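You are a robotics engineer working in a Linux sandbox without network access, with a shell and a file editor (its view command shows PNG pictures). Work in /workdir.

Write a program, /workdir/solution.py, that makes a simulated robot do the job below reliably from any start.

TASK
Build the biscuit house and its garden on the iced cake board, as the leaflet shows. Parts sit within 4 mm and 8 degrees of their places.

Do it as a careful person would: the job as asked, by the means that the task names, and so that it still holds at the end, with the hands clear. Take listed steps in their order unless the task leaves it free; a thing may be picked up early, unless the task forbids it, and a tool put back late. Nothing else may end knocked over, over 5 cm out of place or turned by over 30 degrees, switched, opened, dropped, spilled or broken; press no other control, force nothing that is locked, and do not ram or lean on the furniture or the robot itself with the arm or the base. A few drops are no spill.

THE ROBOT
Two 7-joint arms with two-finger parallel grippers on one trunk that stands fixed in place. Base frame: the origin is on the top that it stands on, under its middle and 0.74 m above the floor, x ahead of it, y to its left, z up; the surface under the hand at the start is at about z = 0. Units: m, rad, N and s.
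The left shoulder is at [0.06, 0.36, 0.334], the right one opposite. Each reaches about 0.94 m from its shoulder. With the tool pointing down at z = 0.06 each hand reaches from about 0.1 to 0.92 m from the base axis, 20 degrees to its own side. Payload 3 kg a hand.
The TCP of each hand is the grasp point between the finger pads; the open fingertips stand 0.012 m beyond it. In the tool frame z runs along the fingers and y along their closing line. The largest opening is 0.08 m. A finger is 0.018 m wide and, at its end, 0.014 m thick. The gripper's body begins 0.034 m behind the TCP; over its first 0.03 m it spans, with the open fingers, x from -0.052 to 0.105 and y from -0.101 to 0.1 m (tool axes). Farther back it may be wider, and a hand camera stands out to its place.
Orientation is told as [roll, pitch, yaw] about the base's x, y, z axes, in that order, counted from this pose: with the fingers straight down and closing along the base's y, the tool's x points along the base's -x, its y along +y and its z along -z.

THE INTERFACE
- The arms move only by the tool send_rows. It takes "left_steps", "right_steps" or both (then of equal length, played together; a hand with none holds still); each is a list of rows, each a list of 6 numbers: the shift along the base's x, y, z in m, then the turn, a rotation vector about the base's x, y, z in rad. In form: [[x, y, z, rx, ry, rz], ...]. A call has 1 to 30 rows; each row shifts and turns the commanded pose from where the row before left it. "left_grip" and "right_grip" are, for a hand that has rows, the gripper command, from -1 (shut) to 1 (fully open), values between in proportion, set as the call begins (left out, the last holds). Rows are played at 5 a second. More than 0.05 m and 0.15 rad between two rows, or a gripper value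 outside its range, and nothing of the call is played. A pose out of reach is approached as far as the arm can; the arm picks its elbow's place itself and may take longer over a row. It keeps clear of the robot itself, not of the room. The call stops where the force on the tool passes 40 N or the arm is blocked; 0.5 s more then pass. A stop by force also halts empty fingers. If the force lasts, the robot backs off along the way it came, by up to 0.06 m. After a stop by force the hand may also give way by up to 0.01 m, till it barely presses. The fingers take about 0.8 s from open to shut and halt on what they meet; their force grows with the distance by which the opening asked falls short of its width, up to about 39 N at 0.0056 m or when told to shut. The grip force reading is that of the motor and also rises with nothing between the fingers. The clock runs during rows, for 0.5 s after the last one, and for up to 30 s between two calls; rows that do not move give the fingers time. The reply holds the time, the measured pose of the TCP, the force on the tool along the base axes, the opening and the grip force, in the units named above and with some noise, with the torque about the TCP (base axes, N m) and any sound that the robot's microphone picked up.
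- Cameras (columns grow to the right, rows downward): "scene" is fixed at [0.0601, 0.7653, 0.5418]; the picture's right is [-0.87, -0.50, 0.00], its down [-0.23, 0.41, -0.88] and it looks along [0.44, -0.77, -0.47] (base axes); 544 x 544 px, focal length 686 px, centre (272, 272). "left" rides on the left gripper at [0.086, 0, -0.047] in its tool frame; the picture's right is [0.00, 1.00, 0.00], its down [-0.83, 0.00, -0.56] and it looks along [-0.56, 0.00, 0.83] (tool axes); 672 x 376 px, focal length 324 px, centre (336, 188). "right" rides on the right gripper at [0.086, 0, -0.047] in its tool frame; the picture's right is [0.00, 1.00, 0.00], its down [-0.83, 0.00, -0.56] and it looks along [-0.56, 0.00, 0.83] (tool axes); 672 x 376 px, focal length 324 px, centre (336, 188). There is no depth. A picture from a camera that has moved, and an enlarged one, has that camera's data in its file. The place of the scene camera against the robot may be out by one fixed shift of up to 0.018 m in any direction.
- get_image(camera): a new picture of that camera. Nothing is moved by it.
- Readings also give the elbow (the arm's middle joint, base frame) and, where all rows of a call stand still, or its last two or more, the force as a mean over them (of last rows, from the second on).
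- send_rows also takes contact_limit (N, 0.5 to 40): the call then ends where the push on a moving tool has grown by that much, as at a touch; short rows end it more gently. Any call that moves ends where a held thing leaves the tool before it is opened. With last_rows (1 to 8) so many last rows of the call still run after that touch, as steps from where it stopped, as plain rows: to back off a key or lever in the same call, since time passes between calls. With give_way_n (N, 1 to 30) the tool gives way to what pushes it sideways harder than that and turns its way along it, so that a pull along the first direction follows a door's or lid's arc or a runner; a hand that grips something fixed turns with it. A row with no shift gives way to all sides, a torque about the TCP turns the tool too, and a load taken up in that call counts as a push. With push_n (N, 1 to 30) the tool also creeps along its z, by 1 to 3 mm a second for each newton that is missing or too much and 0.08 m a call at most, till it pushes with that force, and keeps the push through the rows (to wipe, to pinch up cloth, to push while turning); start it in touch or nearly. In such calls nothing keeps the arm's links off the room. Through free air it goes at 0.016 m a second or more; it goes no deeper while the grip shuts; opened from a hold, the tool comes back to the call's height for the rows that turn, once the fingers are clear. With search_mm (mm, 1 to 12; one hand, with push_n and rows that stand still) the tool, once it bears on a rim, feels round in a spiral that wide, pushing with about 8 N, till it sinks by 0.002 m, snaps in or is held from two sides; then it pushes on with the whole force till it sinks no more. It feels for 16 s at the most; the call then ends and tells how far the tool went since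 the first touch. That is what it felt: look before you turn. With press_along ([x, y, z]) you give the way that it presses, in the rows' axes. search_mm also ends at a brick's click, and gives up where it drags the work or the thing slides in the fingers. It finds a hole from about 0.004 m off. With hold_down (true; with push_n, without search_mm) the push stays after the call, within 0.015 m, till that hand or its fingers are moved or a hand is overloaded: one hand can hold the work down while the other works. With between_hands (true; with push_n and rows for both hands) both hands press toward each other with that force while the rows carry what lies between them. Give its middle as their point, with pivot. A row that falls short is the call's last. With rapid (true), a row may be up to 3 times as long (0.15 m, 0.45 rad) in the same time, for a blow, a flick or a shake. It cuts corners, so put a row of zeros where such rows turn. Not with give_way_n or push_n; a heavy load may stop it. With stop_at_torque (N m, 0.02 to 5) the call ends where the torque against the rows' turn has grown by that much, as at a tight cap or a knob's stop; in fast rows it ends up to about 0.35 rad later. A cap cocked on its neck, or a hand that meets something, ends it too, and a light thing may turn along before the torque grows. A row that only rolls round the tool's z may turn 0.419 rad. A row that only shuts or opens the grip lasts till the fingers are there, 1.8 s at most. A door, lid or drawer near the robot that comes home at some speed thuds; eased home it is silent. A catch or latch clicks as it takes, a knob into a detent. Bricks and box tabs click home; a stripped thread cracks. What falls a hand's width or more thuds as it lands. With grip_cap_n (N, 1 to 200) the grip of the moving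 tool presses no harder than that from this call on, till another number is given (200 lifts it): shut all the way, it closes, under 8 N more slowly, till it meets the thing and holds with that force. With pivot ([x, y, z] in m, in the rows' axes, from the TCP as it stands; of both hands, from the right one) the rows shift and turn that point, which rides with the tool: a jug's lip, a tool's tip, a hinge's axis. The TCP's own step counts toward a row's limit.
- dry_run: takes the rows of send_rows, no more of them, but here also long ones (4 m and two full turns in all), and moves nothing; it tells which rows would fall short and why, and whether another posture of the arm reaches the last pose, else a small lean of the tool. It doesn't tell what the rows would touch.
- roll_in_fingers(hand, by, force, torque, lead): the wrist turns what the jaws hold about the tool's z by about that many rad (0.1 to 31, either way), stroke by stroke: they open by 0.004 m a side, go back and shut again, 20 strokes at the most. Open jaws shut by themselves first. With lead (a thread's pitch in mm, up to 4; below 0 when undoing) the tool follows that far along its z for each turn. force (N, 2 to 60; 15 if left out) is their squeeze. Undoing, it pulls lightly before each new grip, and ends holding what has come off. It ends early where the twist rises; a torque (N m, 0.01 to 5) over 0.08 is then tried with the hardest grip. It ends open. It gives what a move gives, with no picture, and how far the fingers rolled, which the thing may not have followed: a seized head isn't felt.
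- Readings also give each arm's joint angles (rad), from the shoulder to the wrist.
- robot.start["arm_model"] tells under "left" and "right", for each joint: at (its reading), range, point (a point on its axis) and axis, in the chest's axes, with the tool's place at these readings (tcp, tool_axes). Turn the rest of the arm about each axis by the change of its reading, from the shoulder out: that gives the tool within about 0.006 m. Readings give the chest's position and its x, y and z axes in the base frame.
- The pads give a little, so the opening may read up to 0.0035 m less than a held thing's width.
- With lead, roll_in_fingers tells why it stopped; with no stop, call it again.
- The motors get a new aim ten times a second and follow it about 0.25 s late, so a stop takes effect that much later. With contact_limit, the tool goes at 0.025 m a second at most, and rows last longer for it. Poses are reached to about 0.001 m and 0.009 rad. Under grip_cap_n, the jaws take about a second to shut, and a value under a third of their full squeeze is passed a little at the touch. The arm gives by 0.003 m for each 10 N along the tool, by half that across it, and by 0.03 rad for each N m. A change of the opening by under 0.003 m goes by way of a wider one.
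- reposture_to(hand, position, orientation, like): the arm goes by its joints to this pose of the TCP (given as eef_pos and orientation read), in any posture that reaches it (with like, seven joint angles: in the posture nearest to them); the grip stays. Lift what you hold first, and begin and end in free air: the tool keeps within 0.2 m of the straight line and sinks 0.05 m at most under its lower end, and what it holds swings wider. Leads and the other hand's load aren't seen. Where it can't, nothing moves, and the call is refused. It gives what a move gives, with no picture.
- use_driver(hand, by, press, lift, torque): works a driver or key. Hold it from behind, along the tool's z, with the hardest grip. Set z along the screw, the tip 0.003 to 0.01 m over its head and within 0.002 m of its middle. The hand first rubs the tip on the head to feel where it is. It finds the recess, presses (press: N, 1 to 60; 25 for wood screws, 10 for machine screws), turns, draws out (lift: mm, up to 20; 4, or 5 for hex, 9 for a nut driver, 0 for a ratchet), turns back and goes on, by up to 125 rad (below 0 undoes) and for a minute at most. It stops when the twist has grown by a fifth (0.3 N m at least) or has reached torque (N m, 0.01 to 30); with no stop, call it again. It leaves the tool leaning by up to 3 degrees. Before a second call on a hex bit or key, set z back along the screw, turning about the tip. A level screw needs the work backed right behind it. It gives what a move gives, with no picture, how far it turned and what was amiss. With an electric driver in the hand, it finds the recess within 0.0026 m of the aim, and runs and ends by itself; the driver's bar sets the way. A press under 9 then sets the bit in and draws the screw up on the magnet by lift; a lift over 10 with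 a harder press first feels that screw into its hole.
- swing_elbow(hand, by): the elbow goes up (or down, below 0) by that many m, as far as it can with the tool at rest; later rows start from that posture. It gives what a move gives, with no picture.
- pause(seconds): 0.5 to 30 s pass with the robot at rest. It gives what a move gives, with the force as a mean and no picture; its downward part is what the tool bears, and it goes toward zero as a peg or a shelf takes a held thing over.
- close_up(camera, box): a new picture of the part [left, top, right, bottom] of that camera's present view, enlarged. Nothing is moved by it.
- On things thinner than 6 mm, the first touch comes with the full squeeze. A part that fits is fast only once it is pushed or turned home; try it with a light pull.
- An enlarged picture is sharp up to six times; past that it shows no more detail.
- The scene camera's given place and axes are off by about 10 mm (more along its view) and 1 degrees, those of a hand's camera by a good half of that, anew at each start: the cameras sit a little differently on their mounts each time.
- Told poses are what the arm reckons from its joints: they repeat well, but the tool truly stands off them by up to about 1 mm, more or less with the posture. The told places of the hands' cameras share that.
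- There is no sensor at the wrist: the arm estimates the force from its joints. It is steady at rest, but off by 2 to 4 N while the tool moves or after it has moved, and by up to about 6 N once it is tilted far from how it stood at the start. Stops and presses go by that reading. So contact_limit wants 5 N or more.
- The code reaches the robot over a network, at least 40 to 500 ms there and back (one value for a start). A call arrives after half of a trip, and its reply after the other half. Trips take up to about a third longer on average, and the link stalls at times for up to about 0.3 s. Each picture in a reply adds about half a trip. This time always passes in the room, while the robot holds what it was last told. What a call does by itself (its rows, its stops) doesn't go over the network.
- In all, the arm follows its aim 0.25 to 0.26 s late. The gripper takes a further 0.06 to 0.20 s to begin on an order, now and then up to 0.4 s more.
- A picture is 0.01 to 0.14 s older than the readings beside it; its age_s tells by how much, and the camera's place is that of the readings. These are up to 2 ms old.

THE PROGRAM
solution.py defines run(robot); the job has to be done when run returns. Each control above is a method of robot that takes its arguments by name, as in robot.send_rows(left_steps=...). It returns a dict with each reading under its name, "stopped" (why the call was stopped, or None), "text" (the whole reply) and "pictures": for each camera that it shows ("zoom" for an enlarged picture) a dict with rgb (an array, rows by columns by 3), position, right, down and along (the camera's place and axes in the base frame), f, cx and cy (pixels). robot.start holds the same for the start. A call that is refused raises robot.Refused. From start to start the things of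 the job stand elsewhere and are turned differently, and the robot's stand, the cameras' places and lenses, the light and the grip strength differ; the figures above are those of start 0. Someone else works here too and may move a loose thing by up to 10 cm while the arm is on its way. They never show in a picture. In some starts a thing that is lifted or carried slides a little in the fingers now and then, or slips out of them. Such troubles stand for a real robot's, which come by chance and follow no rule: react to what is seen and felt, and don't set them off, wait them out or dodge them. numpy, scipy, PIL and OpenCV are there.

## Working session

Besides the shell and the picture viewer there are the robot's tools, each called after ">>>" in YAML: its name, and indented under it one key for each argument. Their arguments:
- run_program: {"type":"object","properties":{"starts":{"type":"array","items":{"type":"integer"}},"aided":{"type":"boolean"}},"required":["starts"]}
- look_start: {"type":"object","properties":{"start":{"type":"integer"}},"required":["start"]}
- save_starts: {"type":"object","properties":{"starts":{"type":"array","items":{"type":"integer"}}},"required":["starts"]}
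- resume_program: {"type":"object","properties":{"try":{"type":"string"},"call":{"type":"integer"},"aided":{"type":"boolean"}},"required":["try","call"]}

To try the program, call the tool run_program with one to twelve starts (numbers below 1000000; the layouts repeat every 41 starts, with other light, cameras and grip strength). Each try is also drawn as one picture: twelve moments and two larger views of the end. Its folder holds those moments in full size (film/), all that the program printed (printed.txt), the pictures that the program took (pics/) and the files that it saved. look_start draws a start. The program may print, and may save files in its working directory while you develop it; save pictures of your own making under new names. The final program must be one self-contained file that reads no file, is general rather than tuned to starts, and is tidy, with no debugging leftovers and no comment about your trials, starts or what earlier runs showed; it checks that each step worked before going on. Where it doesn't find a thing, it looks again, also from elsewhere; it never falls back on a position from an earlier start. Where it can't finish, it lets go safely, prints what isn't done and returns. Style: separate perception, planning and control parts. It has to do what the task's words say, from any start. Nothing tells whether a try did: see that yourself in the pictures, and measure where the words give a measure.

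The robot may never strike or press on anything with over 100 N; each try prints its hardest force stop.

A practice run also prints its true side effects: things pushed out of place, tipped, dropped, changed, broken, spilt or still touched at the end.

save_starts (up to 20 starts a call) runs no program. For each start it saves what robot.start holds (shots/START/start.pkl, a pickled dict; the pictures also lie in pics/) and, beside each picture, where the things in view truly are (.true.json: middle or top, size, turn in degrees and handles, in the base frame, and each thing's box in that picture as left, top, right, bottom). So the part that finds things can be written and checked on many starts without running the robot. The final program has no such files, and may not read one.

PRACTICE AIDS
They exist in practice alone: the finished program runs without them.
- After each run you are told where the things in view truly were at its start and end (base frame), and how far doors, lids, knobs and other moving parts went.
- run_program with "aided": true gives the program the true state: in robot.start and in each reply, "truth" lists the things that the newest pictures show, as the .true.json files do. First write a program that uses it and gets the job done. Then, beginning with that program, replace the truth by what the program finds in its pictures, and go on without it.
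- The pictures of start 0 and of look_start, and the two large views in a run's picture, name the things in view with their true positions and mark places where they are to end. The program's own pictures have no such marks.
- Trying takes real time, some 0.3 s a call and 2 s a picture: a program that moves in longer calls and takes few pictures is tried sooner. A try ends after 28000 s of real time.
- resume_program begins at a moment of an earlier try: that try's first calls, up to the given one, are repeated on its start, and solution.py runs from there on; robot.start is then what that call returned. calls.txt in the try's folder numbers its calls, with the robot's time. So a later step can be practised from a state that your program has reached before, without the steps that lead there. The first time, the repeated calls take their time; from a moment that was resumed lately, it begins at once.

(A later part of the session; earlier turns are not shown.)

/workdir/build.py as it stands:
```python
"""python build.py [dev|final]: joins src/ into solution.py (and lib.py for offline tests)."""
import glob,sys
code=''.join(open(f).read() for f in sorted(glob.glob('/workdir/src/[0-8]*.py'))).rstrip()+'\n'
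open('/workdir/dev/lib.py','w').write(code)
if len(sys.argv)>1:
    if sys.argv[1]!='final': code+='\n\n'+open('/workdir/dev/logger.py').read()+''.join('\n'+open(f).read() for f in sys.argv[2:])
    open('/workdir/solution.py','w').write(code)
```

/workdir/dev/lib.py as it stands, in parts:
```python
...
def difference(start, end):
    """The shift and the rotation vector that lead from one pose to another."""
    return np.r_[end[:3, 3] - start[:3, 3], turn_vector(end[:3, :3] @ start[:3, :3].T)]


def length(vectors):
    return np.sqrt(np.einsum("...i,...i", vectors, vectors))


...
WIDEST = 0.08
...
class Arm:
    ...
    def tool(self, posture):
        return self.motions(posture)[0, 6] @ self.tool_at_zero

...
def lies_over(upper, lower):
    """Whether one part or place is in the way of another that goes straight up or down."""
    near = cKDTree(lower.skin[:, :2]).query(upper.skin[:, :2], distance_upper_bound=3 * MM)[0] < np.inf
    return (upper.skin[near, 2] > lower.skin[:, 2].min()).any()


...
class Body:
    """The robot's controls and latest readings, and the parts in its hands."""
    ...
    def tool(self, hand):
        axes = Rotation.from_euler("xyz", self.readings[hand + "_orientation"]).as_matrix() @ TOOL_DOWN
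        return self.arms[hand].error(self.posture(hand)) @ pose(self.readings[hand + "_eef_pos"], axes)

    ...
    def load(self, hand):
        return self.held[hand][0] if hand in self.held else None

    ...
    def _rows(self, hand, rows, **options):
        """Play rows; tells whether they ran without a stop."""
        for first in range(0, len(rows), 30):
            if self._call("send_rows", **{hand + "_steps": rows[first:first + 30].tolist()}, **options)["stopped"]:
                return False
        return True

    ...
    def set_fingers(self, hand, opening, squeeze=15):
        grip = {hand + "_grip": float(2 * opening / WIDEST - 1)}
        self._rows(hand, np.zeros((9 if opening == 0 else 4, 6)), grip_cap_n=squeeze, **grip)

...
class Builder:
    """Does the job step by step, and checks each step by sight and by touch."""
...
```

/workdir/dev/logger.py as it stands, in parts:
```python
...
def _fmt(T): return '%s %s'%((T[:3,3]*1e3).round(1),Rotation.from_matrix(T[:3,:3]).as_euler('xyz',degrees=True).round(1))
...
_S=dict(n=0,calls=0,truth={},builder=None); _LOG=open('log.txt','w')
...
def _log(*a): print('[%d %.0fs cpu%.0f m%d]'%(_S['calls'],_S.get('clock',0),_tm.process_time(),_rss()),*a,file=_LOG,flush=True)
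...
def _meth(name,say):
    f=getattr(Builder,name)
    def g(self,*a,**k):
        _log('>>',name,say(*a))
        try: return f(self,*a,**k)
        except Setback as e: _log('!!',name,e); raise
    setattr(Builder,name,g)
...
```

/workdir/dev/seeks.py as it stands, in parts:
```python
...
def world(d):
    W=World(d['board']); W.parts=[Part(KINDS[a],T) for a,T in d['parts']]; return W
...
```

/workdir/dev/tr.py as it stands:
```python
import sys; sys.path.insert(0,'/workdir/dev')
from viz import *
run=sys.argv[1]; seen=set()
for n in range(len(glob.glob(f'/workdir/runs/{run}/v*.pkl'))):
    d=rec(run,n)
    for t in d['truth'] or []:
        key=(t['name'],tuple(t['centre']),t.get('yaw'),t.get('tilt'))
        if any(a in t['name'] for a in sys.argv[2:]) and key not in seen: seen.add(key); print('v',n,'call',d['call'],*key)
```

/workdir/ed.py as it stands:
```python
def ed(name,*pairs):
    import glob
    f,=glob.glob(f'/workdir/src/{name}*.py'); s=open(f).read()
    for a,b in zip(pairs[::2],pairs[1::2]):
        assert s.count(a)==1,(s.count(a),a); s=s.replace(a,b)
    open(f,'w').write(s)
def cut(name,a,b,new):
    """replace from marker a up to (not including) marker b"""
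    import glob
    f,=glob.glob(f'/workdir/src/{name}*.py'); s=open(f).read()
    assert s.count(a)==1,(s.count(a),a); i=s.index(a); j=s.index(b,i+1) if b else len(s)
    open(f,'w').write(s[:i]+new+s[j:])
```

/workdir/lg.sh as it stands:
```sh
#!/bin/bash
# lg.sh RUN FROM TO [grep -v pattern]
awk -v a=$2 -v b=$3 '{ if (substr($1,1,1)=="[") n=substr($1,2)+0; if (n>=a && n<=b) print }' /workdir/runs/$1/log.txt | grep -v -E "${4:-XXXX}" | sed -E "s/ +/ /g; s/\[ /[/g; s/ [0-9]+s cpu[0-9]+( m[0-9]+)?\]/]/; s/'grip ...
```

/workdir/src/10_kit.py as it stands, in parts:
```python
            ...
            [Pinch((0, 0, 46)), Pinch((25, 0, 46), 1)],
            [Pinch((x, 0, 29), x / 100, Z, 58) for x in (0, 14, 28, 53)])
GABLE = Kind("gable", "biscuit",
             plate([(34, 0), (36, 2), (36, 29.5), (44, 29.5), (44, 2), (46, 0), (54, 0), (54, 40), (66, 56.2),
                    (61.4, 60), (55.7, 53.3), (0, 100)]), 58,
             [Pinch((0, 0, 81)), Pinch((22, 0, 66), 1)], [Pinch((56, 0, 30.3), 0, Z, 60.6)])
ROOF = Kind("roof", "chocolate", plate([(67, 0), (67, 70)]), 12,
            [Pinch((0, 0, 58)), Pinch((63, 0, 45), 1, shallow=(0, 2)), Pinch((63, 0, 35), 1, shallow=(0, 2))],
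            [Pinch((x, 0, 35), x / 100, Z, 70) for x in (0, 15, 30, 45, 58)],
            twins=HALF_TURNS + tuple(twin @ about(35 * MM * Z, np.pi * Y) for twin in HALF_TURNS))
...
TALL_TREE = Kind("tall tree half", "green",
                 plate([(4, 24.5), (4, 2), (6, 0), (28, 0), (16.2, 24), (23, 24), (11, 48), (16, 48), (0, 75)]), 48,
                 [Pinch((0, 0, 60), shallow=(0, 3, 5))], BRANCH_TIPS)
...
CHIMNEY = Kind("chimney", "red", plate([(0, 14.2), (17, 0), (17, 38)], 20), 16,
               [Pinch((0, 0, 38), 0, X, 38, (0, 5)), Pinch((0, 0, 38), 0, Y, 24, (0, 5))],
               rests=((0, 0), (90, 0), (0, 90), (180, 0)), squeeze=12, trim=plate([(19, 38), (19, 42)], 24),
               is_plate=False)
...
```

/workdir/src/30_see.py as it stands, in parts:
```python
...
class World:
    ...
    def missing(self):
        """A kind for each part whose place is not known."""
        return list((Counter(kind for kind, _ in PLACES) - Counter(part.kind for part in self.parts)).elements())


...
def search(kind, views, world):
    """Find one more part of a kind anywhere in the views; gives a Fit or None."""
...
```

```bash
cd /workdir && cat > /tmp/e.py <<'E'
from ed import *
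ed('10','for x in (0, 14, 28, 53)]','for x in (0, 14, 28, 53, 59)]','for x in (0, 15, 30, 45, 58)]','for x in (0, 15, 30, 45, 56, 64)]')
E
python - < /tmp/e.py; cat > dev/drop.py <<'E'
# harness: plates are dropped once, during the lift or on the way
_dropped=set(); _skip=set(); _P=0.7
def _rng(self): return _S.setdefault('rng',np.random.default_rng(int(abs(self.world.board[0,3])*1e8)))
def _release(self,hand,step):
    b=self.body; part,grip=b.held[hand]; _log('DROP',part.kind.name,_fmt(part.pose)); _S['arm']=None
    b._rows(hand,np.tile(step,(3,1)),**{hand+'_grip':float(2*(grip.width+.012)/WIDEST-1)}); b.set_fingers(hand,0)
_take0=Builder.take
def _take1(self,t):
    _take0(self,t); rng=_rng(self)
    if not t.part.kind.is_round and t.place and t.place not in _dropped:
        _dropped.add(t.place)
        if rng.random()<_P:
            if rng.random()<.25: _release(self,t.hand,np.r_[rng.normal(size=2)*.003,.004,0,0,0])
            else: _S['arm']=rng.uniform(.05,.85)
Builder.take=_take1
_swing0=Body.swing
def _swing1(self,hand,a,e):
    if _S.get('arm') and hand in self.held:
        s=_S['arm']; _S['arm']=None; arm=self.arms[hand]; q=a+s*(e-a)
        if _swing0(self,hand,a,q):
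            d=difference(arm.tool(q),arm.tool(q+.05*(e-a))); _release(_S['builder'],hand,d/max(1,length(d[:3])/.02,length(d[3:])/.1))
    return _swing0(self,hand,a,e)
Body.swing=_swing1
_plan0=Builder.plan
def _plan1(self,pl):
    r=_plan0(self,pl) if self.tries[pl]<8 else None
    if not r and (pl.kind not in self.world.missing() or self.tries[pl]>3): _skip.add(pl); _log('SKIP',pl.kind.name)
    return r
Builder.plan=_plan1
_filled0=Builder.is_filled
def _needs(self,pl):
    return [o for o in self.world.places[:self.world.places.index(pl)] if o.kind is not pl.kind and lies_over(pl,o)] if pl.kind in (ROOF,CHIMNEY,GABLE,TALL_TREE) else []
Builder.is_filled=lambda self,pl: pl in _skip or pl.kind.is_round or any(o in _skip or any(u in _skip for u in _needs(self,o)) for o in _needs(self,pl)) or _filled0(self,pl)
_meth('hand_over',lambda t:t.hand)
_meth('set_down',lambda h,s:'%s %s'%(_S['builder'].body.load(h).kind.name,'place' if any(length((s.goal-p.pose)[:,3])<.001 or p.kind is ROOF and s.goal[2,3]>.05 for p in _S['builder'].world.places) else 'aside'))
_print=print
def print(*a,**k):
    if 'file' in k or str(a[0]).startswith('calls') or 'Error' in str(a[0]): _print(*a,**k)
    else: _log('PRINT',*a)
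E
cat > dev/story.py <<'E'
"""one line for each drop"""
import sys,re,glob
for f in sorted(sum([glob.glob(f'/workdir/runs/{a}*') for a in sys.argv[1:]],[])):
    print('\n==',f.split('/')[-1],end=''); on=False
    for l in open(f+'/log.txt'):
        c=l[1:].split()[0]; l=re.sub(r' +',' ',l).replace('[ ','[')
        if m:=re.search(r'DROP (\w+)',l): print('\n',c,m[1],end=': '); on=True
        elif m:=re.search(r'\] search (\w+).*?(None|\] \[(\S+) (\S+) .*sup (\S+))',l):
            if on: print('S',m[1][:2],'None' if m[2]=='None' else '%.0f/%.0f%s'%(float(m[3]),float(m[4]),' sup'+m[5] if float(m[5])<.9 else ''),end=', ')
        elif m:=re.search(r'>> take (\w).*grip (\[.*?\])',l):
            if on: print(m[1]+m[2].replace('.',''),end=' ')
        elif '>> hand_over' in l: print('H',end=' ')
        elif '>> let_go' in l: print('letgo',end=' ')
        elif m:=re.search(r'>> set_down (\w+).* (\w+)$',l):
            if on: print(m[1][:2]+'>'+m[2][0],end=', ')
        elif m:=re.search(r'(!! advance|PRINT Stopped:) (.*)',l): print('!'+c,m[2].replace('it ','').replace('the ','')[:20],end=', '); on=True
        elif 'SKIP' in l: print('SKIP',end=' ')
        elif 'stopped (' in l and 'passed its limit' in l: print('FORCE',c,end=' ')
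print()
E
python build.py; python build.py dev dev/drop.py
```

```text
(no output)
```

>>> run_program:
  starts: [12,15,19,20,23,27]
  aided: true

```text
start 12: the program ran to its end; ended at 2321 s after 981 calls; force stops 0; side effects: house roof1 broken; picture: runs/025_start12/film.png
truly, at the start (base frame, m): biscuit wall middle [0.24, 0.285, 0.039], turned -90.0 degrees; biscuit roof middle [0.332, 0.285, 0.045], turned -90.0 degrees; biscuit gable middle [0.424, 0.285, 0.06], turned -90.0 degrees; biscuit fence middle [0.36, -0.24, 0.027], turned -90.0 degrees; short tree half middle [0.415, -0.24, 0.034], turned -90.0 degrees; tall tree half middle [0.47, -0.24, 0.048], turned -90.0 degrees; biscuit wall middle [0.286, 0.285, 0.039], turned -90.0 degrees; biscuit roof middle [0.378, 0.285, 0.045], turned -90.0 degrees; biscuit gable middle [0.47, 0.285, 0.06], turned -90.0 degrees; biscuit fence middle [0.36, -0.345, 0.027], turned -90.0 degrees; short tree half middle [0.415, -0.345, 0.034], turned -90.0 degrees; tall tree half middle [0.47, -0.345, 0.048], turned -90.0 degrees; biscuit door middle [0.305, -0.24, 0.032], turned -90.0 degrees; biscuit chimney middle [0.533, -0.131, 0.021], turned -93.0 degrees; yellow gumdrop middle [0.35, -0.424, 0.01], turned 41.0 degrees; purple gumdrop middle [0.201, -0.149, 0.01], turned 24.0 degrees
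truly, at the end (base frame, m): biscuit wall middle [0.391, 0.096, 0.052], turned 180.0 degrees; biscuit roof middle [0.391, 0.087, 0.101], turned 0.0 degrees; biscuit gable middle [0.435, 0.056, 0.073], turned 90.0 degrees; biscuit fence middle [0.335, -0.201, 0.013], turned -103.0 degrees; short tree half middle [0.423, -0.07, 0.047], turned -91.0 degrees; tall tree half middle [0.47, -0.24, 0.048], turned -90.0 degrees; biscuit wall middle [0.391, 0.016, 0.052], turned 180.0 degrees; biscuit roof middle [0.39, 0.024, 0.1], turned -180.0 degrees; biscuit gable middle [0.347, 0.056, 0.073], turned -90.0 degrees; biscuit fence middle [0.257, 0.0, 0.04], turned 90.0 degrees; short tree half middle [0.447, -0.291, 0.013], turned -73.0 degrees; tall tree half middle [0.423, -0.07, 0.061], turned 180.0 degrees; biscuit door middle [0.326, 0.055, 0.045], turned -90.0 degrees; biscuit chimney middle [0.572, -0.026, 0.013], turned -11.0 degrees; yellow gumdrop middle [0.35, -0.424, 0.01], turned 41.0 degrees; purple gumdrop middle [0.201, -0.149, 0.01], turned 24.0 degrees
calls 941 views 279 clock 2321.1 cpu 419 MB 607

start 15: the program ran to its end; ended at 1015 s after 465 calls; force stops 0; side effects: none; picture: runs/025_start15/film.png
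truly, at the start (base frame, m): biscuit wall middle [0.24, 0.285, 0.039], turned -90.0 degrees; biscuit roof middle [0.332, 0.285, 0.045], turned -90.0 degrees; biscuit gable middle [0.424, 0.285, 0.06], turned -90.0 degrees; biscuit fence middle [0.36, -0.24, 0.027], turned -90.0 degrees; short tree half middle [0.415, -0.24, 0.034], turned -90.0 degrees; tall tree half middle [0.47, -0.24, 0.048], turned -90.0 degrees; biscuit wall middle [0.286, 0.285, 0.039], turned -90.0 degrees; biscuit roof middle [0.378, 0.285, 0.045], turned -90.0 degrees; biscuit gable middle [0.47, 0.285, 0.06], turned -90.0 degrees; biscuit fence middle [0.36, -0.345, 0.027], turned -90.0 degrees; short tree half middle [0.415, -0.345, 0.034], turned -90.0 degrees; tall tree half middle [0.47, -0.345, 0.048], turned -90.0 degrees; biscuit door middle [0.305, -0.24, 0.032], turned -90.0 degrees; biscuit chimney middle [0.475, -0.401, 0.031], turned -9.0 degrees; yellow gumdrop middle [0.183, -0.303, 0.01], turned 161.0 degrees; purple gumdrop middle [0.187, 0.034, 0.01], turned 113.0 degrees
truly, at the end (base frame, m): biscuit wall middle [0.189, 0.279, 0.009], turned -99.0 degrees; biscuit roof middle [0.332, 0.285, 0.045], turned -90.0 degrees; biscuit gable middle [0.424, 0.285, 0.06], turned -90.0 degrees; biscuit fence middle [0.257, 0.11, 0.04], turned -90.0 degrees; short tree half middle [0.351, -0.12, 0.047], turned 91.0 degrees; tall tree half middle [0.423, -0.069, 0.061], turned -180.0 degrees; biscuit wall middle [0.39, 0.015, 0.052], turned 180.0 degrees; biscuit roof middle [0.378, 0.285, 0.045], turned -90.0 degrees; biscuit gable middle [0.47, 0.285, 0.06], turned -90.0 degrees; biscuit fence middle [0.257, 0.0, 0.04], turned -91.0 degrees; short tree half middle [0.423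, -0.069, 0.047], turned 90.0 degrees; tall tree half middle [0.35, -0.119, 0.061], turned 0.0 degrees; biscuit door middle [0.464, -0.187, 0.012], turned 87.0 degrees; biscuit chimney middle [0.475, -0.401, 0.031], turned -9.0 degrees; yellow gumdrop middle [0.183, -0.303, 0.01], turned 161.0 degrees; purple gumdrop middle [0.187, 0.034, 0.01], turned 113.0 degrees
calls 442 views 118 clock 1015.3 cpu 130 MB 489

start 19: the program ran to its end; ended at 834 s after 398 calls; force stops 0; side effects: none; picture: runs/025_start19/film.png
truly, at the start (base frame, m): biscuit wall middle [0.24, 0.085, 0.039], turned -90.0 degrees; biscuit roof middle [0.332, 0.085, 0.045], turned -90.0 degrees; biscuit gable middle [0.424, 0.085, 0.06], turned -90.0 degrees; biscuit fence middle [0.36, -0.44, 0.027], turned -90.0 degrees; short tree half middle [0.415, -0.44, 0.034], turned -90.0 degrees; tall tree half middle [0.47, -0.44, 0.048], turned -90.0 degrees; biscuit wall middle [0.286, 0.085, 0.039], turned -90.0 degrees; biscuit roof middle [0.378, 0.085, 0.045], turned -90.0 degrees; biscuit gable middle [0.47, 0.085, 0.06], turned -90.0 degrees; biscuit fence middle [0.36, -0.545, 0.027], turned -90.0 degrees; short tree half middle [0.415, -0.545, 0.034], turned -90.0 degrees; tall tree half middle [0.47, -0.545, 0.048], turned -90.0 degrees; biscuit door middle [0.305, -0.44, 0.032], turned -90.0 degrees; biscuit chimney middle [0.151, -0.268, 0.021], turned 93.0 degrees; purple gumdrop middle [0.204, -0.514, 0.01], turned -37.0 degrees; orange gumdrop middle [0.287, -0.397, 0.02], turned 135.0 degrees
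truly, at the end (base frame, m): biscuit wall middle [0.236, 0.085, 0.039], turned -90.0 degrees; biscuit roof middle [0.332, 0.085, 0.045], turned -90.0 degrees; biscuit gable middle [0.424, 0.085, 0.06], turned -90.0 degrees; biscuit fence middle [0.257, -0.199, 0.04], turned 91.0 degrees; short tree half middle [0.35, -0.319, 0.047], turned 90.0 degrees; tall tree half middle [0.423, -0.269, 0.061], turned -180.0 degrees; biscuit wall middle [0.264, 0.086, 0.036], turned -90.0 degrees; biscuit roof middle [0.378, 0.085, 0.045], turned -90.0 degrees; biscuit gable middle [0.47, 0.085, 0.06], turned -90.0 degrees; biscuit fence middle [0.257, -0.09, 0.04], turned -90.0 degrees; short tree half middle [0.423, -0.27, 0.047], turned -90.0 degrees; tall tree half middle [0.349, -0.32, 0.061], turned 180.0 degrees; biscuit door middle [0.325, -0.144, 0.045], turned -90.0 degrees; biscuit chimney middle [0.151, -0.268, 0.021], turned 93.0 degrees; yellow gumdrop middle [0.383, -0.627, 0.01], turned 73.0 degrees; purple gumdrop middle [0.204, -0.514, 0.01], turned -37.0 degrees
calls 377 views 103 clock 833.7 cpu 131 MB 542

start 20: the program ran to its end; ended at 1444 s after 575 calls; force stops 0; side effects: house fir low0 broken; picture: runs/025_start20/film.png
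truly, at the start (base frame, m): biscuit wall middle [0.24, 0.285, 0.039], turned -90.0 degrees; biscuit roof middle [0.332, 0.285, 0.045], turned -90.0 degrees; biscuit gable middle [0.424, 0.285, 0.06], turned -90.0 degrees; biscuit fence middle [0.36, -0.24, 0.027], turned -90.0 degrees; short tree half middle [0.415, -0.24, 0.034], turned -90.0 degrees; tall tree half middle [0.47, -0.24, 0.048], turned -90.0 degrees; biscuit wall middle [0.286, 0.285, 0.039], turned -90.0 degrees; biscuit roof middle [0.378, 0.285, 0.045], turned -90.0 degrees; biscuit gable middle [0.47, 0.285, 0.06], turned -90.0 degrees; biscuit fence middle [0.36, -0.345, 0.027], turned -90.0 degrees; short tree half middle [0.415, -0.345, 0.034], turned -90.0 degrees; tall tree half middle [0.47, -0.345, 0.048], turned -90.0 degrees; biscuit door middle [0.305, -0.24, 0.032], turned -90.0 degrees; biscuit chimney middle [0.533, -0.158, 0.021], turned 110.0 degrees; yellow gumdrop middle [0.295, -0.287, 0.02], turned 92.0 degrees; purple gumdrop middle [0.181, -0.277, 0.01], turned -127.0 degrees
truly, at the end (base frame, m): biscuit wall middle [0.39, 0.015, 0.052], turned -180.0 degrees; biscuit roof middle [0.332, 0.285, 0.045], turned -90.0 degrees; biscuit gable middle [0.347, 0.055, 0.073], turned -90.0 degrees; biscuit fence middle [0.257, 0.001, 0.04], turned 90.0 degrees; short tree half middle [0.35, -0.121, 0.047], turned 90.0 degrees; tall tree half middle [0.508, -0.121, 0.024], turned 169.0 degrees; biscuit wall middle [0.39, 0.095, 0.052], turned 180.0 degrees; biscuit roof middle [0.378, 0.285, 0.045], turned -90.0 degrees; biscuit gable middle [0.435, 0.055, 0.073], turned -90.0 degrees; biscuit fence middle [0.36, -0.345, 0.027], turned -90.0 degrees; short tree half middle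 [0.423, -0.07, 0.047], turned 89.0 degrees; tall tree half middle [0.266, 0.165, 0.03], turned 5.0 degrees; biscuit door middle [0.303, -0.279, 0.024], turned 25.0 degrees; biscuit chimney middle [0.533, -0.158, 0.021], turned 110.0 degrees; yellow gumdrop middle [0.294, -0.288, 0.02], turned 91.0 degrees; purple gumdrop middle [0.181, -0.277, 0.01], turned -127.0 degrees
calls 546 views 158 clock 1443.5 cpu 230 MB 545

start 23: the program ran to its end; ended at 1481 s after 575 calls; force stops 0; side effects: none; picture: runs/025_start23/film.png
truly, at the start (base frame, m): biscuit wall middle [0.24, 0.285, 0.039], turned -90.0 degrees; biscuit roof middle [0.332, 0.285, 0.045], turned -90.0 degrees; biscuit gable middle [0.424, 0.285, 0.06], turned -90.0 degrees; biscuit fence middle [0.36, -0.24, 0.027], turned -90.0 degrees; short tree half middle [0.415, -0.24, 0.034], turned -90.0 degrees; tall tree half middle [0.47, -0.24, 0.048], turned -90.0 degrees; biscuit wall middle [0.286, 0.285, 0.039], turned -90.0 degrees; biscuit roof middle [0.378, 0.285, 0.045], turned -90.0 degrees; biscuit gable middle [0.47, 0.285, 0.06], turned -90.0 degrees; biscuit fence middle [0.36, -0.345, 0.027], turned -90.0 degrees; short tree half middle [0.415, -0.345, 0.034], turned -90.0 degrees; tall tree half middle [0.47, -0.345, 0.048], turned -90.0 degrees; biscuit door middle [0.305, -0.24, 0.032], turned -90.0 degrees; biscuit chimney middle [0.142, -0.226, 0.021], turned 89.0 degrees; yellow gumdrop middle [0.204, -0.128, 0.01], turned 32.0 degrees; purple gumdrop middle [0.153, 0.028, 0.01], turned 116.0 degrees
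truly, at the end (base frame, m): biscuit wall middle [0.39, 0.094, 0.052], turned 0.0 degrees; biscuit roof middle [0.332, 0.285, 0.045], turned -90.0 degrees; biscuit fence middle [0.257, 0.0, 0.04], turned 90.0 degrees; short tree half middle [0.424, -0.07, 0.047], turned -91.0 degrees; tall tree half middle [0.423, -0.071, 0.061], turned 179.0 degrees; biscuit wall middle [0.39, 0.015, 0.052], turned 180.0 degrees; biscuit roof middle [0.378, 0.285, 0.045], turned -90.0 degrees; biscuit gable middle [0.434, 0.054, 0.073], turned -90.0 degrees; biscuit fence middle [0.257, 0.11, 0.04], turned -89.0 degrees; short tree half middle [0.379, -0.227, 0.021], turned -90.0 degrees; tall tree half middle [0.485, -0.288, 0.018], turned -100.0 degrees; biscuit door middle [0.315, -0.132, 0.026], turned 3.0 degrees; biscuit chimney middle [0.142, -0.226, 0.021], turned 89.0 degrees; yellow gumdrop middle [0.204, -0.128, 0.01], turned 32.0 degrees; purple gumdrop middle [0.153, 0.028, 0.01], turned 116.0 degrees; orange gumdrop middle [0.381, -0.43, 0.01], turned -1.0 degrees
calls 546 views 148 clock 1480.5 cpu 320 MB 519

start 27: the program ran to its end; ended at 1161 s after 522 calls; force stops 0; side effects: none; picture: runs/025_start27/film.png
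truly, at the start (base frame, m): biscuit wall middle [0.24, 0.235, 0.039], turned -90.0 degrees; biscuit roof middle [0.332, 0.235, 0.045], turned -90.0 degrees; biscuit gable middle [0.424, 0.235, 0.06], turned -90.0 degrees; biscuit fence middle [0.36, -0.29, 0.027], turned -90.0 degrees; short tree half middle [0.415, -0.29, 0.034], turned -90.0 degrees; tall tree half middle [0.47, -0.29, 0.048], turned -90.0 degrees; biscuit wall middle [0.286, 0.235, 0.039], turned -90.0 degrees; biscuit roof middle [0.378, 0.235, 0.045], turned -90.0 degrees; biscuit gable middle [0.47, 0.235, 0.06], turned -90.0 degrees; biscuit fence middle [0.36, -0.395, 0.027], turned -90.0 degrees; short tree half middle [0.415, -0.395, 0.034], turned -90.0 degrees; tall tree half middle [0.47, -0.395, 0.048], turned -90.0 degrees; biscuit door middle [0.305, -0.29, 0.032], turned -90.0 degrees; biscuit chimney middle [0.24, -0.452, 0.031], turned 144.0 degrees; yellow gumdrop middle [0.51, -0.253, 0.01], turned -157.0 degrees; purple gumdrop middle [0.177, -0.096, 0.01], turned 6.0 degrees
truly, at the end (base frame, m): biscuit wall middle [0.185, 0.236, 0.003], turned -90.0 degrees; biscuit roof middle [0.331, 0.238, 0.045], turned -90.0 degrees; biscuit gable middle [0.423, 0.238, 0.06], turned -90.0 degrees; biscuit fence middle [0.255, 0.06, 0.04], turned -90.0 degrees; short tree half middle [0.35, -0.17, 0.047], turned 90.0 degrees; tall tree half middle [0.423, -0.121, 0.061], turned -179.0 degrees; biscuit wall middle [0.389, -0.034, 0.052], turned -180.0 degrees; biscuit roof middle [0.377, 0.238, 0.045], turned -90.0 degrees; biscuit gable middle [0.469, 0.238, 0.06], turned -90.0 degrees; biscuit fence middle [0.256, -0.05, 0.04], turned 90.0 degrees; short tree half middle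 [0.424, -0.119, 0.047], turned -90.0 degrees; tall tree half middle [0.349, -0.171, 0.061], turned 0.0 degrees; biscuit door middle [0.325, 0.006, 0.045], turned 90.0 degrees; biscuit chimney middle [0.24, -0.449, 0.031], turned 144.0 degrees; yellow gumdrop middle [0.51, -0.253, 0.01], turned -157.0 degrees; purple gumdrop middle [0.177, -0.096, 0.01], turned 6.0 degrees
calls 496 views 141 clock 1161.4 cpu 139 MB 521
```

```bash
cd /workdir; python dev/story.py 025
```

```text
== 025_start12
 73 wall: !75 slipped out of finge, S wa 0/0, r[0 0 49] 
 93 wall: !95 slipped out of finge, S wa 0/0, r[0 0 49] wa>p, r[25 0 49] wa>p, l[0 0 84] ga>p, l[0 0 84] ga>p, 
 181 gable: !183 slipped out of finge, S ga -0/-0, l[0 0 84] ga>p, r[0 -3 29] do>p, 
 220 door: !222 slipped out of finge, S do 87/3, l[0 -14 10] H do>a, r[0 -3 29] do>p, l[0 0 61] ro>p, 
 315 roof: !317 slipped out of finge, S ro 89/-0, r[0 0 61] ro>p, 
 340 roof: !342 slipped out of finge, S ro 90/0 sup0.89, r[0 -11 35] !379 fingers did not get , S ro -178/-0 sup0.74, r[0 0 61] ro>p, !425 has slid in fingers, ro>p, r[0 -11 35] ro>p, r[65 0 33] ro>p, l[0 0 41] ch>p, 
 519 chimney: !521 slipped out of finge, S ch 178/-32 sup0.61, !553 chimney is not where, S ch 90/0 sup0.72, !592 chimney is not where, S ch 90/0 sup0.76, !615 chimney is not where, S ch 90/0 sup0.75, !649 chimney is not where, S ch 93/2 sup0.80, !674 chimney is not where, S ch 90/0 sup0.69, !707 chimney is not where, S ch 90/-0 sup0.72, SKIP !718 no chimney can be br, l[0 0 44] sh>p, r[2 0 44] sh>p, 
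 749 short: !751 slipped out of finge, S sh 91/0, SKIP !785 no short tree half c, S ch 95/1 sup0.82, r[0 0 63] ta>p, r[27 0 28] fe>p, 
 831 fence: !833 slipped out of finge, S fe 96/1 sup0.89, l[27 0 28] fe>p, SKIP !886 no fence can be brou, 
== 025_start15
 89 wall: !91 slipped out of finge, S wa 99/1, SKIP !109 no wall can be broug, l[0 0 36] do>p, 
 120 door: !122 slipped out of finge, S do 68/-9 sup0.67, SKIP !137 no door can be broug, r[1 0 40] sh>p, 
 148 short: !150 slipped out of finge, S sh -0/-0, l[1 0 40] sh>p, r[-2 0 40] sh>p, r[0 0 63] ta>p, 
 217 tall: !219 slipped out of finge, S ta 90/1, l[0 0 63] 
 242 tall: !244 slipped out of finge, S ta 0/0 sup0.86, l[0 0 63] ta>p, l[0 -12 3] H ta>p, r[0 0 27] fe>p, l[1 0 27] !371 fingers did not get , l[-1 0 27] 
 382 fence: !384 slipped out of finge, S fe -0/0, l[0 0 30] fe>p, 
== 025_start19
 68 wall: !70 slipped out of finge, S wa 110/0, SKIP !90 no wall can be broug, SKIP !96 no wall can be broug, l[1 0 36] do>p, 
 109 door: !111 slipped out of finge, S do -86/-82 sup0.77, l[0 0 17] or>a, r[3 0 34] do>p, r[1 0 40] sh>p, l[-2 0 40] sh>p, 
 225 short: !227 slipped out of finge, S sh -0/19, r[1 0 31] sh>p, r[0 0 63] ta>p, r[2 0 66] ta>p, r[0 0 27] fe>p, r[3 0 29] fe>p, 
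 329 fence: !331 slipped out of finge, S fe -0/-0, l[0 0 27] fe>p, 
== 025_start20
 74 wall: !76 slipped out of finge, S wa 0/6, r[0 0 49] wa>p, r[25 0 49] wa>p, l[0 0 84] ga>p, l[0 0 84] ga>p, 
 158 gable: !160 slipped out of finge, S ga 0/9, l[0 0 84] ga>p, r[0 -3 29] do>a, 
 197 door: !199 slipped out of finge, S do 93/58 sup0.78, SKIP !217 no door can be broug, l[1 0 40] sh>p, 
 225 short: !227 slipped out of finge, S sh 90/0, r[1 0 40] sh>p, 
 260 short: !262 slipped out of finge, S sh -0/1, r[1 0 40] sh>p, r[0 0 63] ta>a, r[0 -12 3] H !349 has slid in fingers, H sh>a, r[1 0 40] sh>p, l[0 0 63] ta>p, 
 414 tall: !416 slipped out of finge, S ta 174/-51, r[0 0 63] ta>p, 
 444 tall: !446 slipped out of finge, S ta 63/0 sup0.89, SKIP !465 no tall tree half ca, SKIP !477 no tall tree half ca, SKIP !481 no fence can be brou, l[3 0 29] 
 491 fence: !493 slipped out of finge, S fe 0/0, l[3 0 29] fe>p, 
== 025_start23
 89 wall: !91 slipped out of finge, S wa 103/10, r[14 -6 29] H letgo !118 could not be set on , S wa 78/-0, r[-1 -14 29] H wa>p, l[0 0 84] ga>p, 
 179 gable: !181 slipped out of finge, S ga 104/-1 sup0.72, l[0 0 84] ga>p, 
 207 gable: !209 slipped out of finge, S ga -0/-8, l[0 0 84] ga>p, SKIP !257 no gable can be brou, r[0 -3 29] do>p, 
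 269 door: !271 slipped out of finge, S do 108/-0 sup0.83, SKIP !284 no door can be broug, l[0 0 44] sh>p, 
 297 short: !299 slipped out of finge, S sh 105/-2 sup0.88, r[1 0 40] sh>p, 
 322 short: !324 slipped out of finge, S sh 40/-0, l[0 -8 2] H sh>p, SKIP !394 no short tree half c, r[0 0 63] ta>p, 
 403 tall: !405 slipped out of finge, S ta 96/-18, l[0 0 63] !433 fingers did not get , r[0 0 63] ta>p, r[1 0 27] fe>p, l[26 0 28] fe>p, 
 491 fence: !493 slipped out of finge, S fe -0/0, l[26 0 28] fe>p, 
== 025_start27
 67 wall: !69 slipped out of finge, S wa 90/8, r[0 0 49] 
 94 wall: !96 slipped out of finge, S wa 94/-2, r[-1 -12 29] H wa>p, SKIP !156 no wall can be broug, l[0 0 36] do>p, r[1 0 40] sh>p, 
 190 short: !192 slipped out of finge, S sh 107/-0 sup0.86, r[1 0 40] sh>p, 
 218 short: !220 slipped out of finge, S sh 0/18, l[0 0 31] sh>p, l[0 -6 3] H sh>p, l[0 0 63] ta>p, r[0 0 63] 
 325 tall: !327 slipped out of finge, S ta 0/0 sup0.86, r[0 0 63] ta>p, l[0 0 27] fe>p, 
 377 fence: !379 slipped out of finge, S fe -0/0, l[-1 0 27] fe>p, l[0 0 27] fe>p, 
```

```bash
cd /workdir && grep -h DROP runs/025*/log.txt | sed -E 's/ +/ /g; s/\[ /[/g' | python -c "
import sys,re
print([(re.search(r'DROP (\w+)',l)[1][:2],l.split()[0][1:],int(float(re.search(r'\[\S+ \S+ (\S+?) ?\] \[',l.split('DROP')[1])[1]))) for l in sys.stdin])"; grep -n -i -E "crack|snap|broke" runs/025*/log.txt | sed -E 's/ +/ /g; s/\[ /[/g' | cut -c1-330; python dev/tr.py 025_start27 gable | cut -c1-90; python dev/fallen.py collect 025
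```

```text
[('wa', '73', 71), ('wa', '93', 70), ('ga', '181', 118), ('do', '220', 98), ('ro', '315', 90), ('ro', '340', 106), ('ch', '519', 151), ('sh', '749', 70), ('fe', '831', 77), ('wa', '89', 70), ('do', '120', 96), ('sh', '148', 111), ('ta', '217', 155), ('ta', '242', 93), ('fe', '382', 71), ('wa', '68', 77), ('do', '109', 75), ('sh', '225', 69), ('fe', '329', 126), ('wa', '74', 131), ('ga', '158', 119), ('do', '197', 68), ('sh', '225', 112), ('sh', '260', 71), ('ta', '414', 114), ('ta', '444', 91), ('fe', '491', 68), ('wa', '89', 99), ('ga', '179', 145), ('ga', '207', 140), ('do', '269', 97), ('sh', '297', 78), ('sh', '322', 74), ('ta', '403', 149), ('fe', '491', 86), ('wa', '67', 112), ('wa', '94', 70), ('sh', '190', 71), ('sh', '218', 76), ('ta', '325', 93), ('fe', '377', 116)]
v 0 call 2 biscuit gable (0.424, 0.235, 0.06) -90.0 0
v 0 call 2 biscuit gable (0.47, 0.235, 0.06) -90.0 0
v 83 call 270 biscuit gable (0.423, 0.238, 0.06) -90.0 0
v 83 call 270 biscuit gable (0.469, 0.238, 0.06) -90.0 0
57
```

```bash
cd /workdir && grep -h -o -E "\{'[a-z ]+': '?[^}]{0,60}" runs/025*/log.txt | grep -v "grip_cap\|contact_limit\|stopped" | sort | uniq -c | sort -rn | head -5; cat > dev/forces.py <<'E'
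import sys,re,glob
for f in sorted(sum([glob.glob(f'/workdir/runs/{a}*') for a in sys.argv[2:]],[])):
    out=[]; what=''
    for l in open(f+'/log.txt'):
        if m:=re.search(r'>> (take|hand_over|set_down|let_go)',l): what=m[1][:4]
        if m:=re.search(r'>> advance (\w+)',l): k=m[1][:2]
        if m:=re.search(r' F (\[.*?\])',l):
            F=eval(m[1]); n=sum(x*x for x in F)**.5
            if n>float(sys.argv[1]): out.append('%s %s %s %s'%(l.split()[0][1:],k,what,[round(x) for x in F]))
    print(f.split('/')[-1],'; '.join(out))
E
python dev/forces.py 9 025; ./lg.sh 025_start12 364 470 "view|repost|come_to|set_down|!! (take|adv)" 190 | sed -E 's/rows right [0-9]+ \[(\S+ \S+ \S+)[^]]*\]/\1/'
```

```text
     10 {'heard': 'thud'
025_start12 372 ro take [0, -5, 23]
025_start15 
025_start19 
025_start20 
025_start23 
025_start27 
[364] fit_resting roof [468.5 263.5 36. ] [108.3 1.2 -79.8] sup 0.32 n 210 rough 0.75 doubt 1.18
[368] fit_resting roof [398.1 290.2 24.1] [89.9 -0.1 -83.9] sup 0.98 n 370 rough 0.13 doubt 0.61
[368] >> take right [328.5 282.7 24.2] [90.1 0.1 96.1] grip [0. -11. 35.] tool [0. 0. 96.] q [1.1 0.9 0.1 1.5 -0.1 0.8 -0.5]
[369] 0. 0. 0. {cap: 15, 'right_grip': 1.0} -> [0.3078, 0.1929, 0.1256] [0.002, -0.537, 1.047] F [1.5, -0.4, -2.6] w 0.0798 0.1 
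[372] -1.4 1.4 -26.6 -> [0.3675, 0.2893, 0.088] [-0.035, -0.009, 1.669] F [0.4, -5.3, 23.4] w 0.08 0.3 
[373] -5. -2.2 -53.3 {lim: 7} -> [0.3673, 0.2904, 0.0835] [-0.045, -0.005, 1.669] F [0.4, -0.6, -0.3] w 0.0798 0.0 TOUCH row 6
[374] 0. 0. 0. {cap: 15, 'right_grip': 1.0} -> [0.3671, 0.2902, 0.0836] [-0.04, -0.005, 1.67] F [0.6, -0.5, -0.7] w 0.0798 0.1 
[375] -4.7 -3.2 16.2 -> [0.3625, 0.2873, 0.0998] [-0.04, -0.003, 1.668] F [-1.1, -0.5, -0.9] w 0.0798 0.1 
[379] fit_resting roof [328.2 282.6 24.4] [89.6 -0. 96. ] sup 0.95 n 363 rough 0.14 doubt 0.68
[379] PRINT At the roof: the fingers did not get round it.
[379] >> advance roof 2
[379] >> seek 
[390] fit_resting roof [497.7 530.4 -15.1] [73.7 -12. -34.2] sup 0.41 n 127 rough 0.76 doubt 1.55
[390] fit_resting roof [407.2 254.2 74. ] [-178.2 -0. 97.9] sup 0.74 n 403 rough 0.41 doubt 0.83
[390] search roof [407.2 254.2 74. ] [-178.2 -0. 97.9] sup 0.74 n 403 rough 0.41 doubt 0.83
[394] fit_resting roof [397.2 289.9 24.3] [90.1 0.2 -83.9] sup 1.00 n 278 rough 0.15 doubt 1.22
[399] fit_resting roof [409. 255.8 75.7] [-176.1 1. 98.9] sup 0.86 n 253 rough 0.34 doubt 0.85
[405] fit_resting roof [404.6 254.1 5.2] [-3.1 0. -81.8] sup 0.85 n 401 rough 0.35 doubt 0.57
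[410] fit_resting roof [404.6 254.2 5.3] [-3. 0. -81.9] sup 0.86 n 457 rough 0.33 doubt 0.54
[410] >> take right [408.2 254.6 75.2] [-177. -0. 98.1] grip [0. 0. 61.] tool [3. -0. 98.] q [1. 0.8 0.1 1.5 -0.1 0.8 -0.6]
[411] 0. 0. 0. {cap: 15, 'right_grip': -0.45} -> [0.3159, -0.3339, 0.5229] [0.019, -0.19, 0.0] F [-0.6, 0.3, -1.1] w 0.022 0.0 
[416] -2.3 0.6 -25.5 -> [0.4087, 0.2551, 0.1054] [0.054, 0.0, 1.712] F [-0.4, 1.0, -0.5] w 0.022 0.0 
[417] -1.7 0.2 -39.2 {lim: 7} -> [0.4068, 0.2552, 0.0659] [0.052, 0.0, 1.712] F [-0.8, 0.2, -0.1] w 0.022 0.1 
[418] 0. 0. 0. {cap: 15, 'right_grip': -1.0} -> [0.4069, 0.2552, 0.066] [0.052, -0.002, 1.712] F [-1.1, 0.7, -0.1] w 0.0057 16.8 
[419] 0.1 0.1 40.2 -> [0.4065, 0.2552, 0.1061] [0.052, 0.0, 1.712] F [-0.1, 0.7, -1.8] w 0.0057 16.6 
[425] track roof [114, 115] [392.7 54.1 182.7] [-131.2 -0.6 179.5] sup 0.89 n 222 rough 0.29 doubt 1.08 moved [-1.7 0.3 -4.1] [-1.2 0.6 -0.4]
[425] PRINT At the roof: it has slid in the fingers.
[425] >> advance roof 2
[432] track roof [116, 117] [391.2 52.5 181.3] [131.3 -0.8 -1.3] sup 0.87 n 216 rough 0.25 doubt 1.13 moved [0.6 -0.2 -1.6] [1.2 -0.4 1.4]
[433] -0.7 -1.1 -39.6 -> [0.3906, 0.0411, 0.1312] [-0.876, 0.009, 0.003] F [-2.8, -1.0, -0.4] w 0.0055 16.8 
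[434] 0.2 -0.2 -17.5 {lim: 7} -> [0.3907, 0.0412, 0.1152] [-0.875, 0.013, 0.002] F [-2.4, -1.1, 4.0] w 0.0055 16.3 
[435] 0. 0. 0. {cap: 15, 'right_grip': -0.68} -> [0.3908, 0.0412, 0.1153] [-0.875, 0.011, 0.002] F [-2.6, -1.1, -0.4] w 0.0125 0.2 
[436] 0.7 52.7 46.1 -> [0.3903, 0.0941, 0.1606] [-0.871, 0.019, 0.007] F [-3.0, -1.4, -0.5] w 0.0125 0.0 
[438] track roof [118, 119] [390.4 48.7 122. ] [135.9 0.5 -0.7] sup 0.95 n 327 rough 0.22 doubt 0.90 moved [0. 0.7 3.1] [5.9 -0.7 -0. ]
[438] >> advance roof 2
[447] fit_resting roof [316.4 272.5 24.4] [89.9 0. 107.1] sup 1.00 n 482 rough 0.09 doubt 0.58
[447] >> take right [316.4 272.5 24.4] [89.9 0. 107.1] grip [0. -11. 35.] tool [-0. 0. 107.] q [1.1 0.9 0.1 1.5 -0.1 0.7 -0.7]
[448] 0. 0. 0. {cap: 15, 'right_grip': 1.0} -> [0.3159, -0.3344, 0.5227] [0.023, -0.19, 0.001] F [-1.1, -0.8, -0.6] w 0.0795 0.1 
[454] -0.3 0.3 -26.5 -> [0.3498, 0.2829, 0.0732] [0.0, -0.002, 1.873] F [-1.9, 0.5, 0.0] w 0.0795 0.0 
[455] -0.8 0.5 -38.2 {lim: 7} -> [0.3496, 0.283, 0.0362] [-0.009, -0.002, 1.864] F [-0.6, -0.2, -1.0] w 0.0795 0.0 
[456] 0. 0. 0. {cap: 15, 'right_grip': -1.0} -> [0.3495, 0.2829, 0.0362] [-0.01, -0.002, 1.864] F [0.0, -0.6, 0.0] w 0.0678 15.3 
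[457] -0.5 0.5 38.8 -> [0.3485, 0.2838, 0.0751] [-0.001, -0.002, 1.873] F [-1.2, 0.4, -1.4] w 0.0678 15.1 
[459] REFUSED it found no way there; nothing moved [0.093 -1.052 0.002 2.45 0.007 1.552 0.096] [0.92 -1.55 0.12 2.74 0.01 1.7 0.41]
[462] track roof [123, 124] [391.4 58.6 179.4] [129.4 0.2 179.8] sup 0.96 n 208 rough 0.13 doubt 0.94 moved [-0.4 -0.8 0.8] [-0.6 -0.2 -0.4]
[463] -1.1 0.2 -38.3 -> [0.3903, 0.0928, 0.1287] [0.698, 0.002, 3.131] F [-2.0, -0.9, 0.1] w 0.0678 15.4 
[464] -0.2 1.2 -18.2 {lim: 7} -> [0.3907, 0.0947, 0.1103] [0.701, -0.009, 3.138] F [-2.6, -0.6, 0.5] w 0.0678 16.2 
[465] 0. 0. 0. {cap: 15, 'right_grip': 0.93} -> [0.3906, 0.0947, 0.1102] [0.701, -0.009, 3.138] F [-2.5, -0.2, 0.0] w 0.0767 0.1 
[466] 0.2 44.6 54. -> [0.3905, 0.1389, 0.1639] [0.701, -0.011, 3.138] F [-1.9, -0.6, -0.6] w 0.0767 0.0 
[468] track roof [125, 126] [391.2 58.9 122.9] [129.8 -0.2 -179.9] sup 1.00 n 376 rough 0.11 doubt 0.70 moved [-0.8 -0.5 0.3] [-0.2 0.3 0. ]
[468] >> advance roof 1
[468] >> take right [390.4 48.7 122. ] [135.9 0.5 -0.7] grip [65. 0. 33.] tool [54. 30. -146.] q [1.2 0.5 0.1 2.2 -1.1 1.2 -1.4]
[469] 0. 0. 0. {cap: 15, 'right_grip': -0.45} -> [0.3906, 0.1389, 0.1647] [0.701, -0.009, 3.138] F [-2.1, -1.2, -0.9] w 0.0217 0.1 
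```

```bash
cd /workdir && ./lg.sh 025_start20 283 385 "view|repost|come_to|set_down|!! |advance|_grip': -?0" 190 | sed -E 's/rows (.)[a-z]+ [0-9]+ \[(\S+ \S+ \S+)[^]]*\]/\1 \2/; s/-> \[[^]]*\] \[[^]]*\]//' | cut -c1-130; (timeout 560 python dev/fallen.py plan "range(21,99,2)" > /tmp/f0 2>&1 &) ; timeout 560 python dev/fallen.py plan "range(22,99,2)" > /tmp/f1 2>&1; sleep 5; sort -n /tmp/f0 /tmp/f1 | grep -v -E " [0-9]s [lr];$"
```

```text
[288] track short tree half [84, 85] [421.3 -78.7 105.3] [0.4 -2.6 89.7] sup 0.65 n 68 rough 0.45 doubt 3.82 moved [-6.5 1.7 27.1]
[291] track short tree half [84, 85, 86] [421. -73.1 76.6] [-0. 0.9 89.8] sup 0.63 n 126 rough 0.43 doubt 1.94 moved [-1. 2.1 -1.5
[293] track short tree half [84, 85, 86, 87] [421.7 -72.4 78.7] [-0.2 -1.4 90.6] sup 0.79 n 216 rough 0.27 doubt 0.83 moved [-0.3 
[294] r 0.8 2.4 -39.2  F [1.2, 1.3, 0.7] w 0.0053 14.1 
[295] r -0. -0.8 -17.6 {lim: 7}  F [1.1, 0.2, 2.8] w 0.0053 13.6 
[297] r -0. -18.6 67.5  F [0.3, 0.9, 0.2] w 0.0133 0.0 
[299] track short tree half [88, 89] [422.3 -70.9 22.5] [-0.1 -0.2 89.9] sup 0.99 n 106 rough 0.10 doubt 0.95 moved [0.1 -0. -0.1]
[306] fit_resting short tree half [408.5 -271.6 12.3] [90.3 0.1 -48.7] sup 0.98 n 248 rough 0.18 doubt 0.73
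[306] >> take right [469. -345.8 9.6] [-0.5 0. 90.2] grip [0. 0. 63.] tool [-0. 0. 90.] q [0. 0.2 -0. 2.7 0. 0.3 -1.5]
[311] r 0.4 1. -25.9  F [-0.4, 0.0, 0.7] w 0.0224 0.0 
[312] r 0.1 0.2 -38.8 {lim: 7}  F [0.7, 0.9, -0.6] w 0.0224 0.0 
[313] r 0. 0. 0. {cap: 15, 'right_grip': -1.0}  F [0.6, 0.5, -0.6] w 0.0053 13.3 
[314] r -0.8 -0.1 82.9  F [-0.2, 0.5, -0.6] w 0.0053 14.0 
[320] track tall tree half [93, 94] [286.7 283.9 104. ] [-0.1 -0.3 89.1] sup 0.98 n 183 rough 0.10 doubt 1.00 moved [0.3 0.8 0. ] 
[321] r -0.5 0.7 -40.  F [-0.2, 0.0, -0.3] w 0.0053 14.1 
[322] r 0.1 -0.2 -53.8 {lim: 7}  F [0.1, 0.5, 0.1] w 0.0053 13.5 
[324] r -0.2 0.1 70.  F [0.3, 0.9, -1.0] w 0.0133 0.0 
[326] track tall tree half [95, 96] [286.7 285. 9.6] [-0.5 -0.3 90.4] sup 1.00 n 99 rough 0.11 doubt 1.23 moved [0.7 -0.7 -0.3] [-
[333] fit_resting short tree half [408.4 -271.8 12.2] [90.3 0.2 -48.7] sup 0.98 n 249 rough 0.16 doubt 0.72
[333] >> take right [408.4 -271.8 12.2] [90.3 0.2 -48.7] grip [0. -12. 3.] tool [0. 0. 34.] q [0.2 0.3 0. 2.8 0. 0. -0.4]
[338] r -0.2 1.3 -26.4  F [0.1, 0.3, 0.0] w 0.0699 0.1 
[339] r -0.9 -0.1 -39.5 {lim: 7}  F [0.0, 0.0, 1.1] w 0.0699 0.1 
[340] r 0. 0. 0. {cap: 15, 'right_grip': -1.0}  F [0.1, 0.1, 0.2] w 0.0509 13.5 
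[341] r -0.4 0. 40.6  F [-1.2, 0.2, 0.0] w 0.0509 13.2 
[341] >> hand_over right
[347] track short tree half [100, 101] [384.5 3.7 320.5] [69.9 38.8 -85.2] sup 0.92 n 185 rough 0.32 doubt 0.71 moved [1.1 -0. -2.
[349] track short tree half [100, 101, 102] [384.5 3.6 320.6] [70.1 39.2 -85. ] sup 0.93 n 227 rough 0.29 doubt 0.67 moved [1. 0.2
[349] PRINT At the short tree half: it has slid in the fingers.
[349] >> hand_over right
[354] track short tree half [103, 104] [361.3 -24.4 321.8] [62.4 -36.1 -159.4] sup 0.97 n 198 rough 0.28 doubt 0.70 moved [0. -0.5
[355] r 0.1 2.2 -0.3  F [-2.0, -0.4, 0.5] w 0.0509 12.9 
[358] l 32.2 -11.1 -33.8  F [2.0, 0.6, 0.1] w 0.022 0.2 
[359] l 35.2 -12.9 -37.1 {lim: 7}  F [2.4, 0.3, -0.5] w 0.022 0.0 
[360] l 12.9 -4.7 -13.6 {lim: 7}  F [2.5, 0.7, -0.4] w 0.022 0.0 
[361] l 0. 0. 0. {cap: 15, 'left_grip': -1.0}  F [0.9, 2.9, -0.5] w 0.0053 14.4 
[363] r 79. -28.7 85.6  F [-0.8, -0.1, 0.6] w 0.0604 0.0 
[374] track short tree half [105, 106] [411.9 -241.7 65.2] [0.3 1.1 90.1] sup 0.97 n 134 rough 0.17 doubt 0.92 moved [-0.5 0.7 -0.
[375] l 1.9 -0. -38.2  F [1.3, 1.5, 2.2] w 0.0049 13.8 
[376] l 0.3 -0.2 -16.4 {lim: 7}  F [1.9, 0.7, 2.1] w 0.0049 14.0 
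[378] l -0.6 60.5 35.2  F [1.4, 0.3, 0.8] w 0.0129 0.0 
[380] track short tree half [107, 108] [413.9 -240.9 9.6] [-0.1 0. 90.4] sup 0.98 n 195 rough 0.17 doubt 0.77 moved [0.1 0.1 -0.3]
[380] >> take right [413.9 -240.9 9.6] [-0.1 0. 90.4] grip [1. 0. 40.] tool [-0. 30. 90.] q [0.5 0.3 -0.1 2.6 -0.8 0.7 -0.4]
24 door [-46. -70.   2.] tilt 100 9s NOPLAN
25 roof [ 85. 259.   2.] tilt 89 17s l;
26 roof [  7. 291.   1.] tilt 90 10s r;
27 short [  92. -286.   -9.] tilt 91 18s NOPLAN
28 fence [ -20. -196.   -9.] tilt 96 7s l edge[-2. 16. 17.] lean30;
29 wall [-166.  284.  -15.] tilt 99 3s NOPLAN
31 tall  [ 191. -173.  -20.] tilt 90 7s l edge[ 0. 12.  3.] lean0;
34 wall [-94. 291.  10.] tilt 110 49s l roof>[ 0.18 -0.2 ]; r roof>[ 0.31 -0.49]; l edge[-62.  12.  29.] lean8;
39 short [  37. -282.  -10.] tilt 90 22s r tall >[0.29 0.28]; r edge[-0. 12.  2.] lean0 short>[0.38 0.28]; l;
41 tall  [ 153. -117.    0.] tilt 128 4s NOPLAN
42 tall  [-89. 170.   7.] tilt 62 8s r edge[ 0.  6. 26.] lean0 tall >[ 0.47 -0.35]; r;
44 wall [-132.  219.   -3.] tilt 103 4s NOHANDOVER
46 door [ -40. -127.   -2.] tilt 107 7s l edge[ 0. 16.  5.] lean37;
47 short [ 94. -83.   9.] tilt 105 5s NOPLAN
48 short [  22. -223.    7.] tilt 40 110s NOPLAN
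49 tall  [ 129. -283.   -6.] tilt 95 21s NOPLAN
51 wall [-77. 226.  -1.] tilt 89 6s r edge[ 1. 12. 29.] lean15;
52 wall [-170.  292.  -19.] tilt 94 13s NOPLAN
53 short [  40. -232.   -3.] tilt 106 4s l edge[0. 6. 3.] lean0;
```

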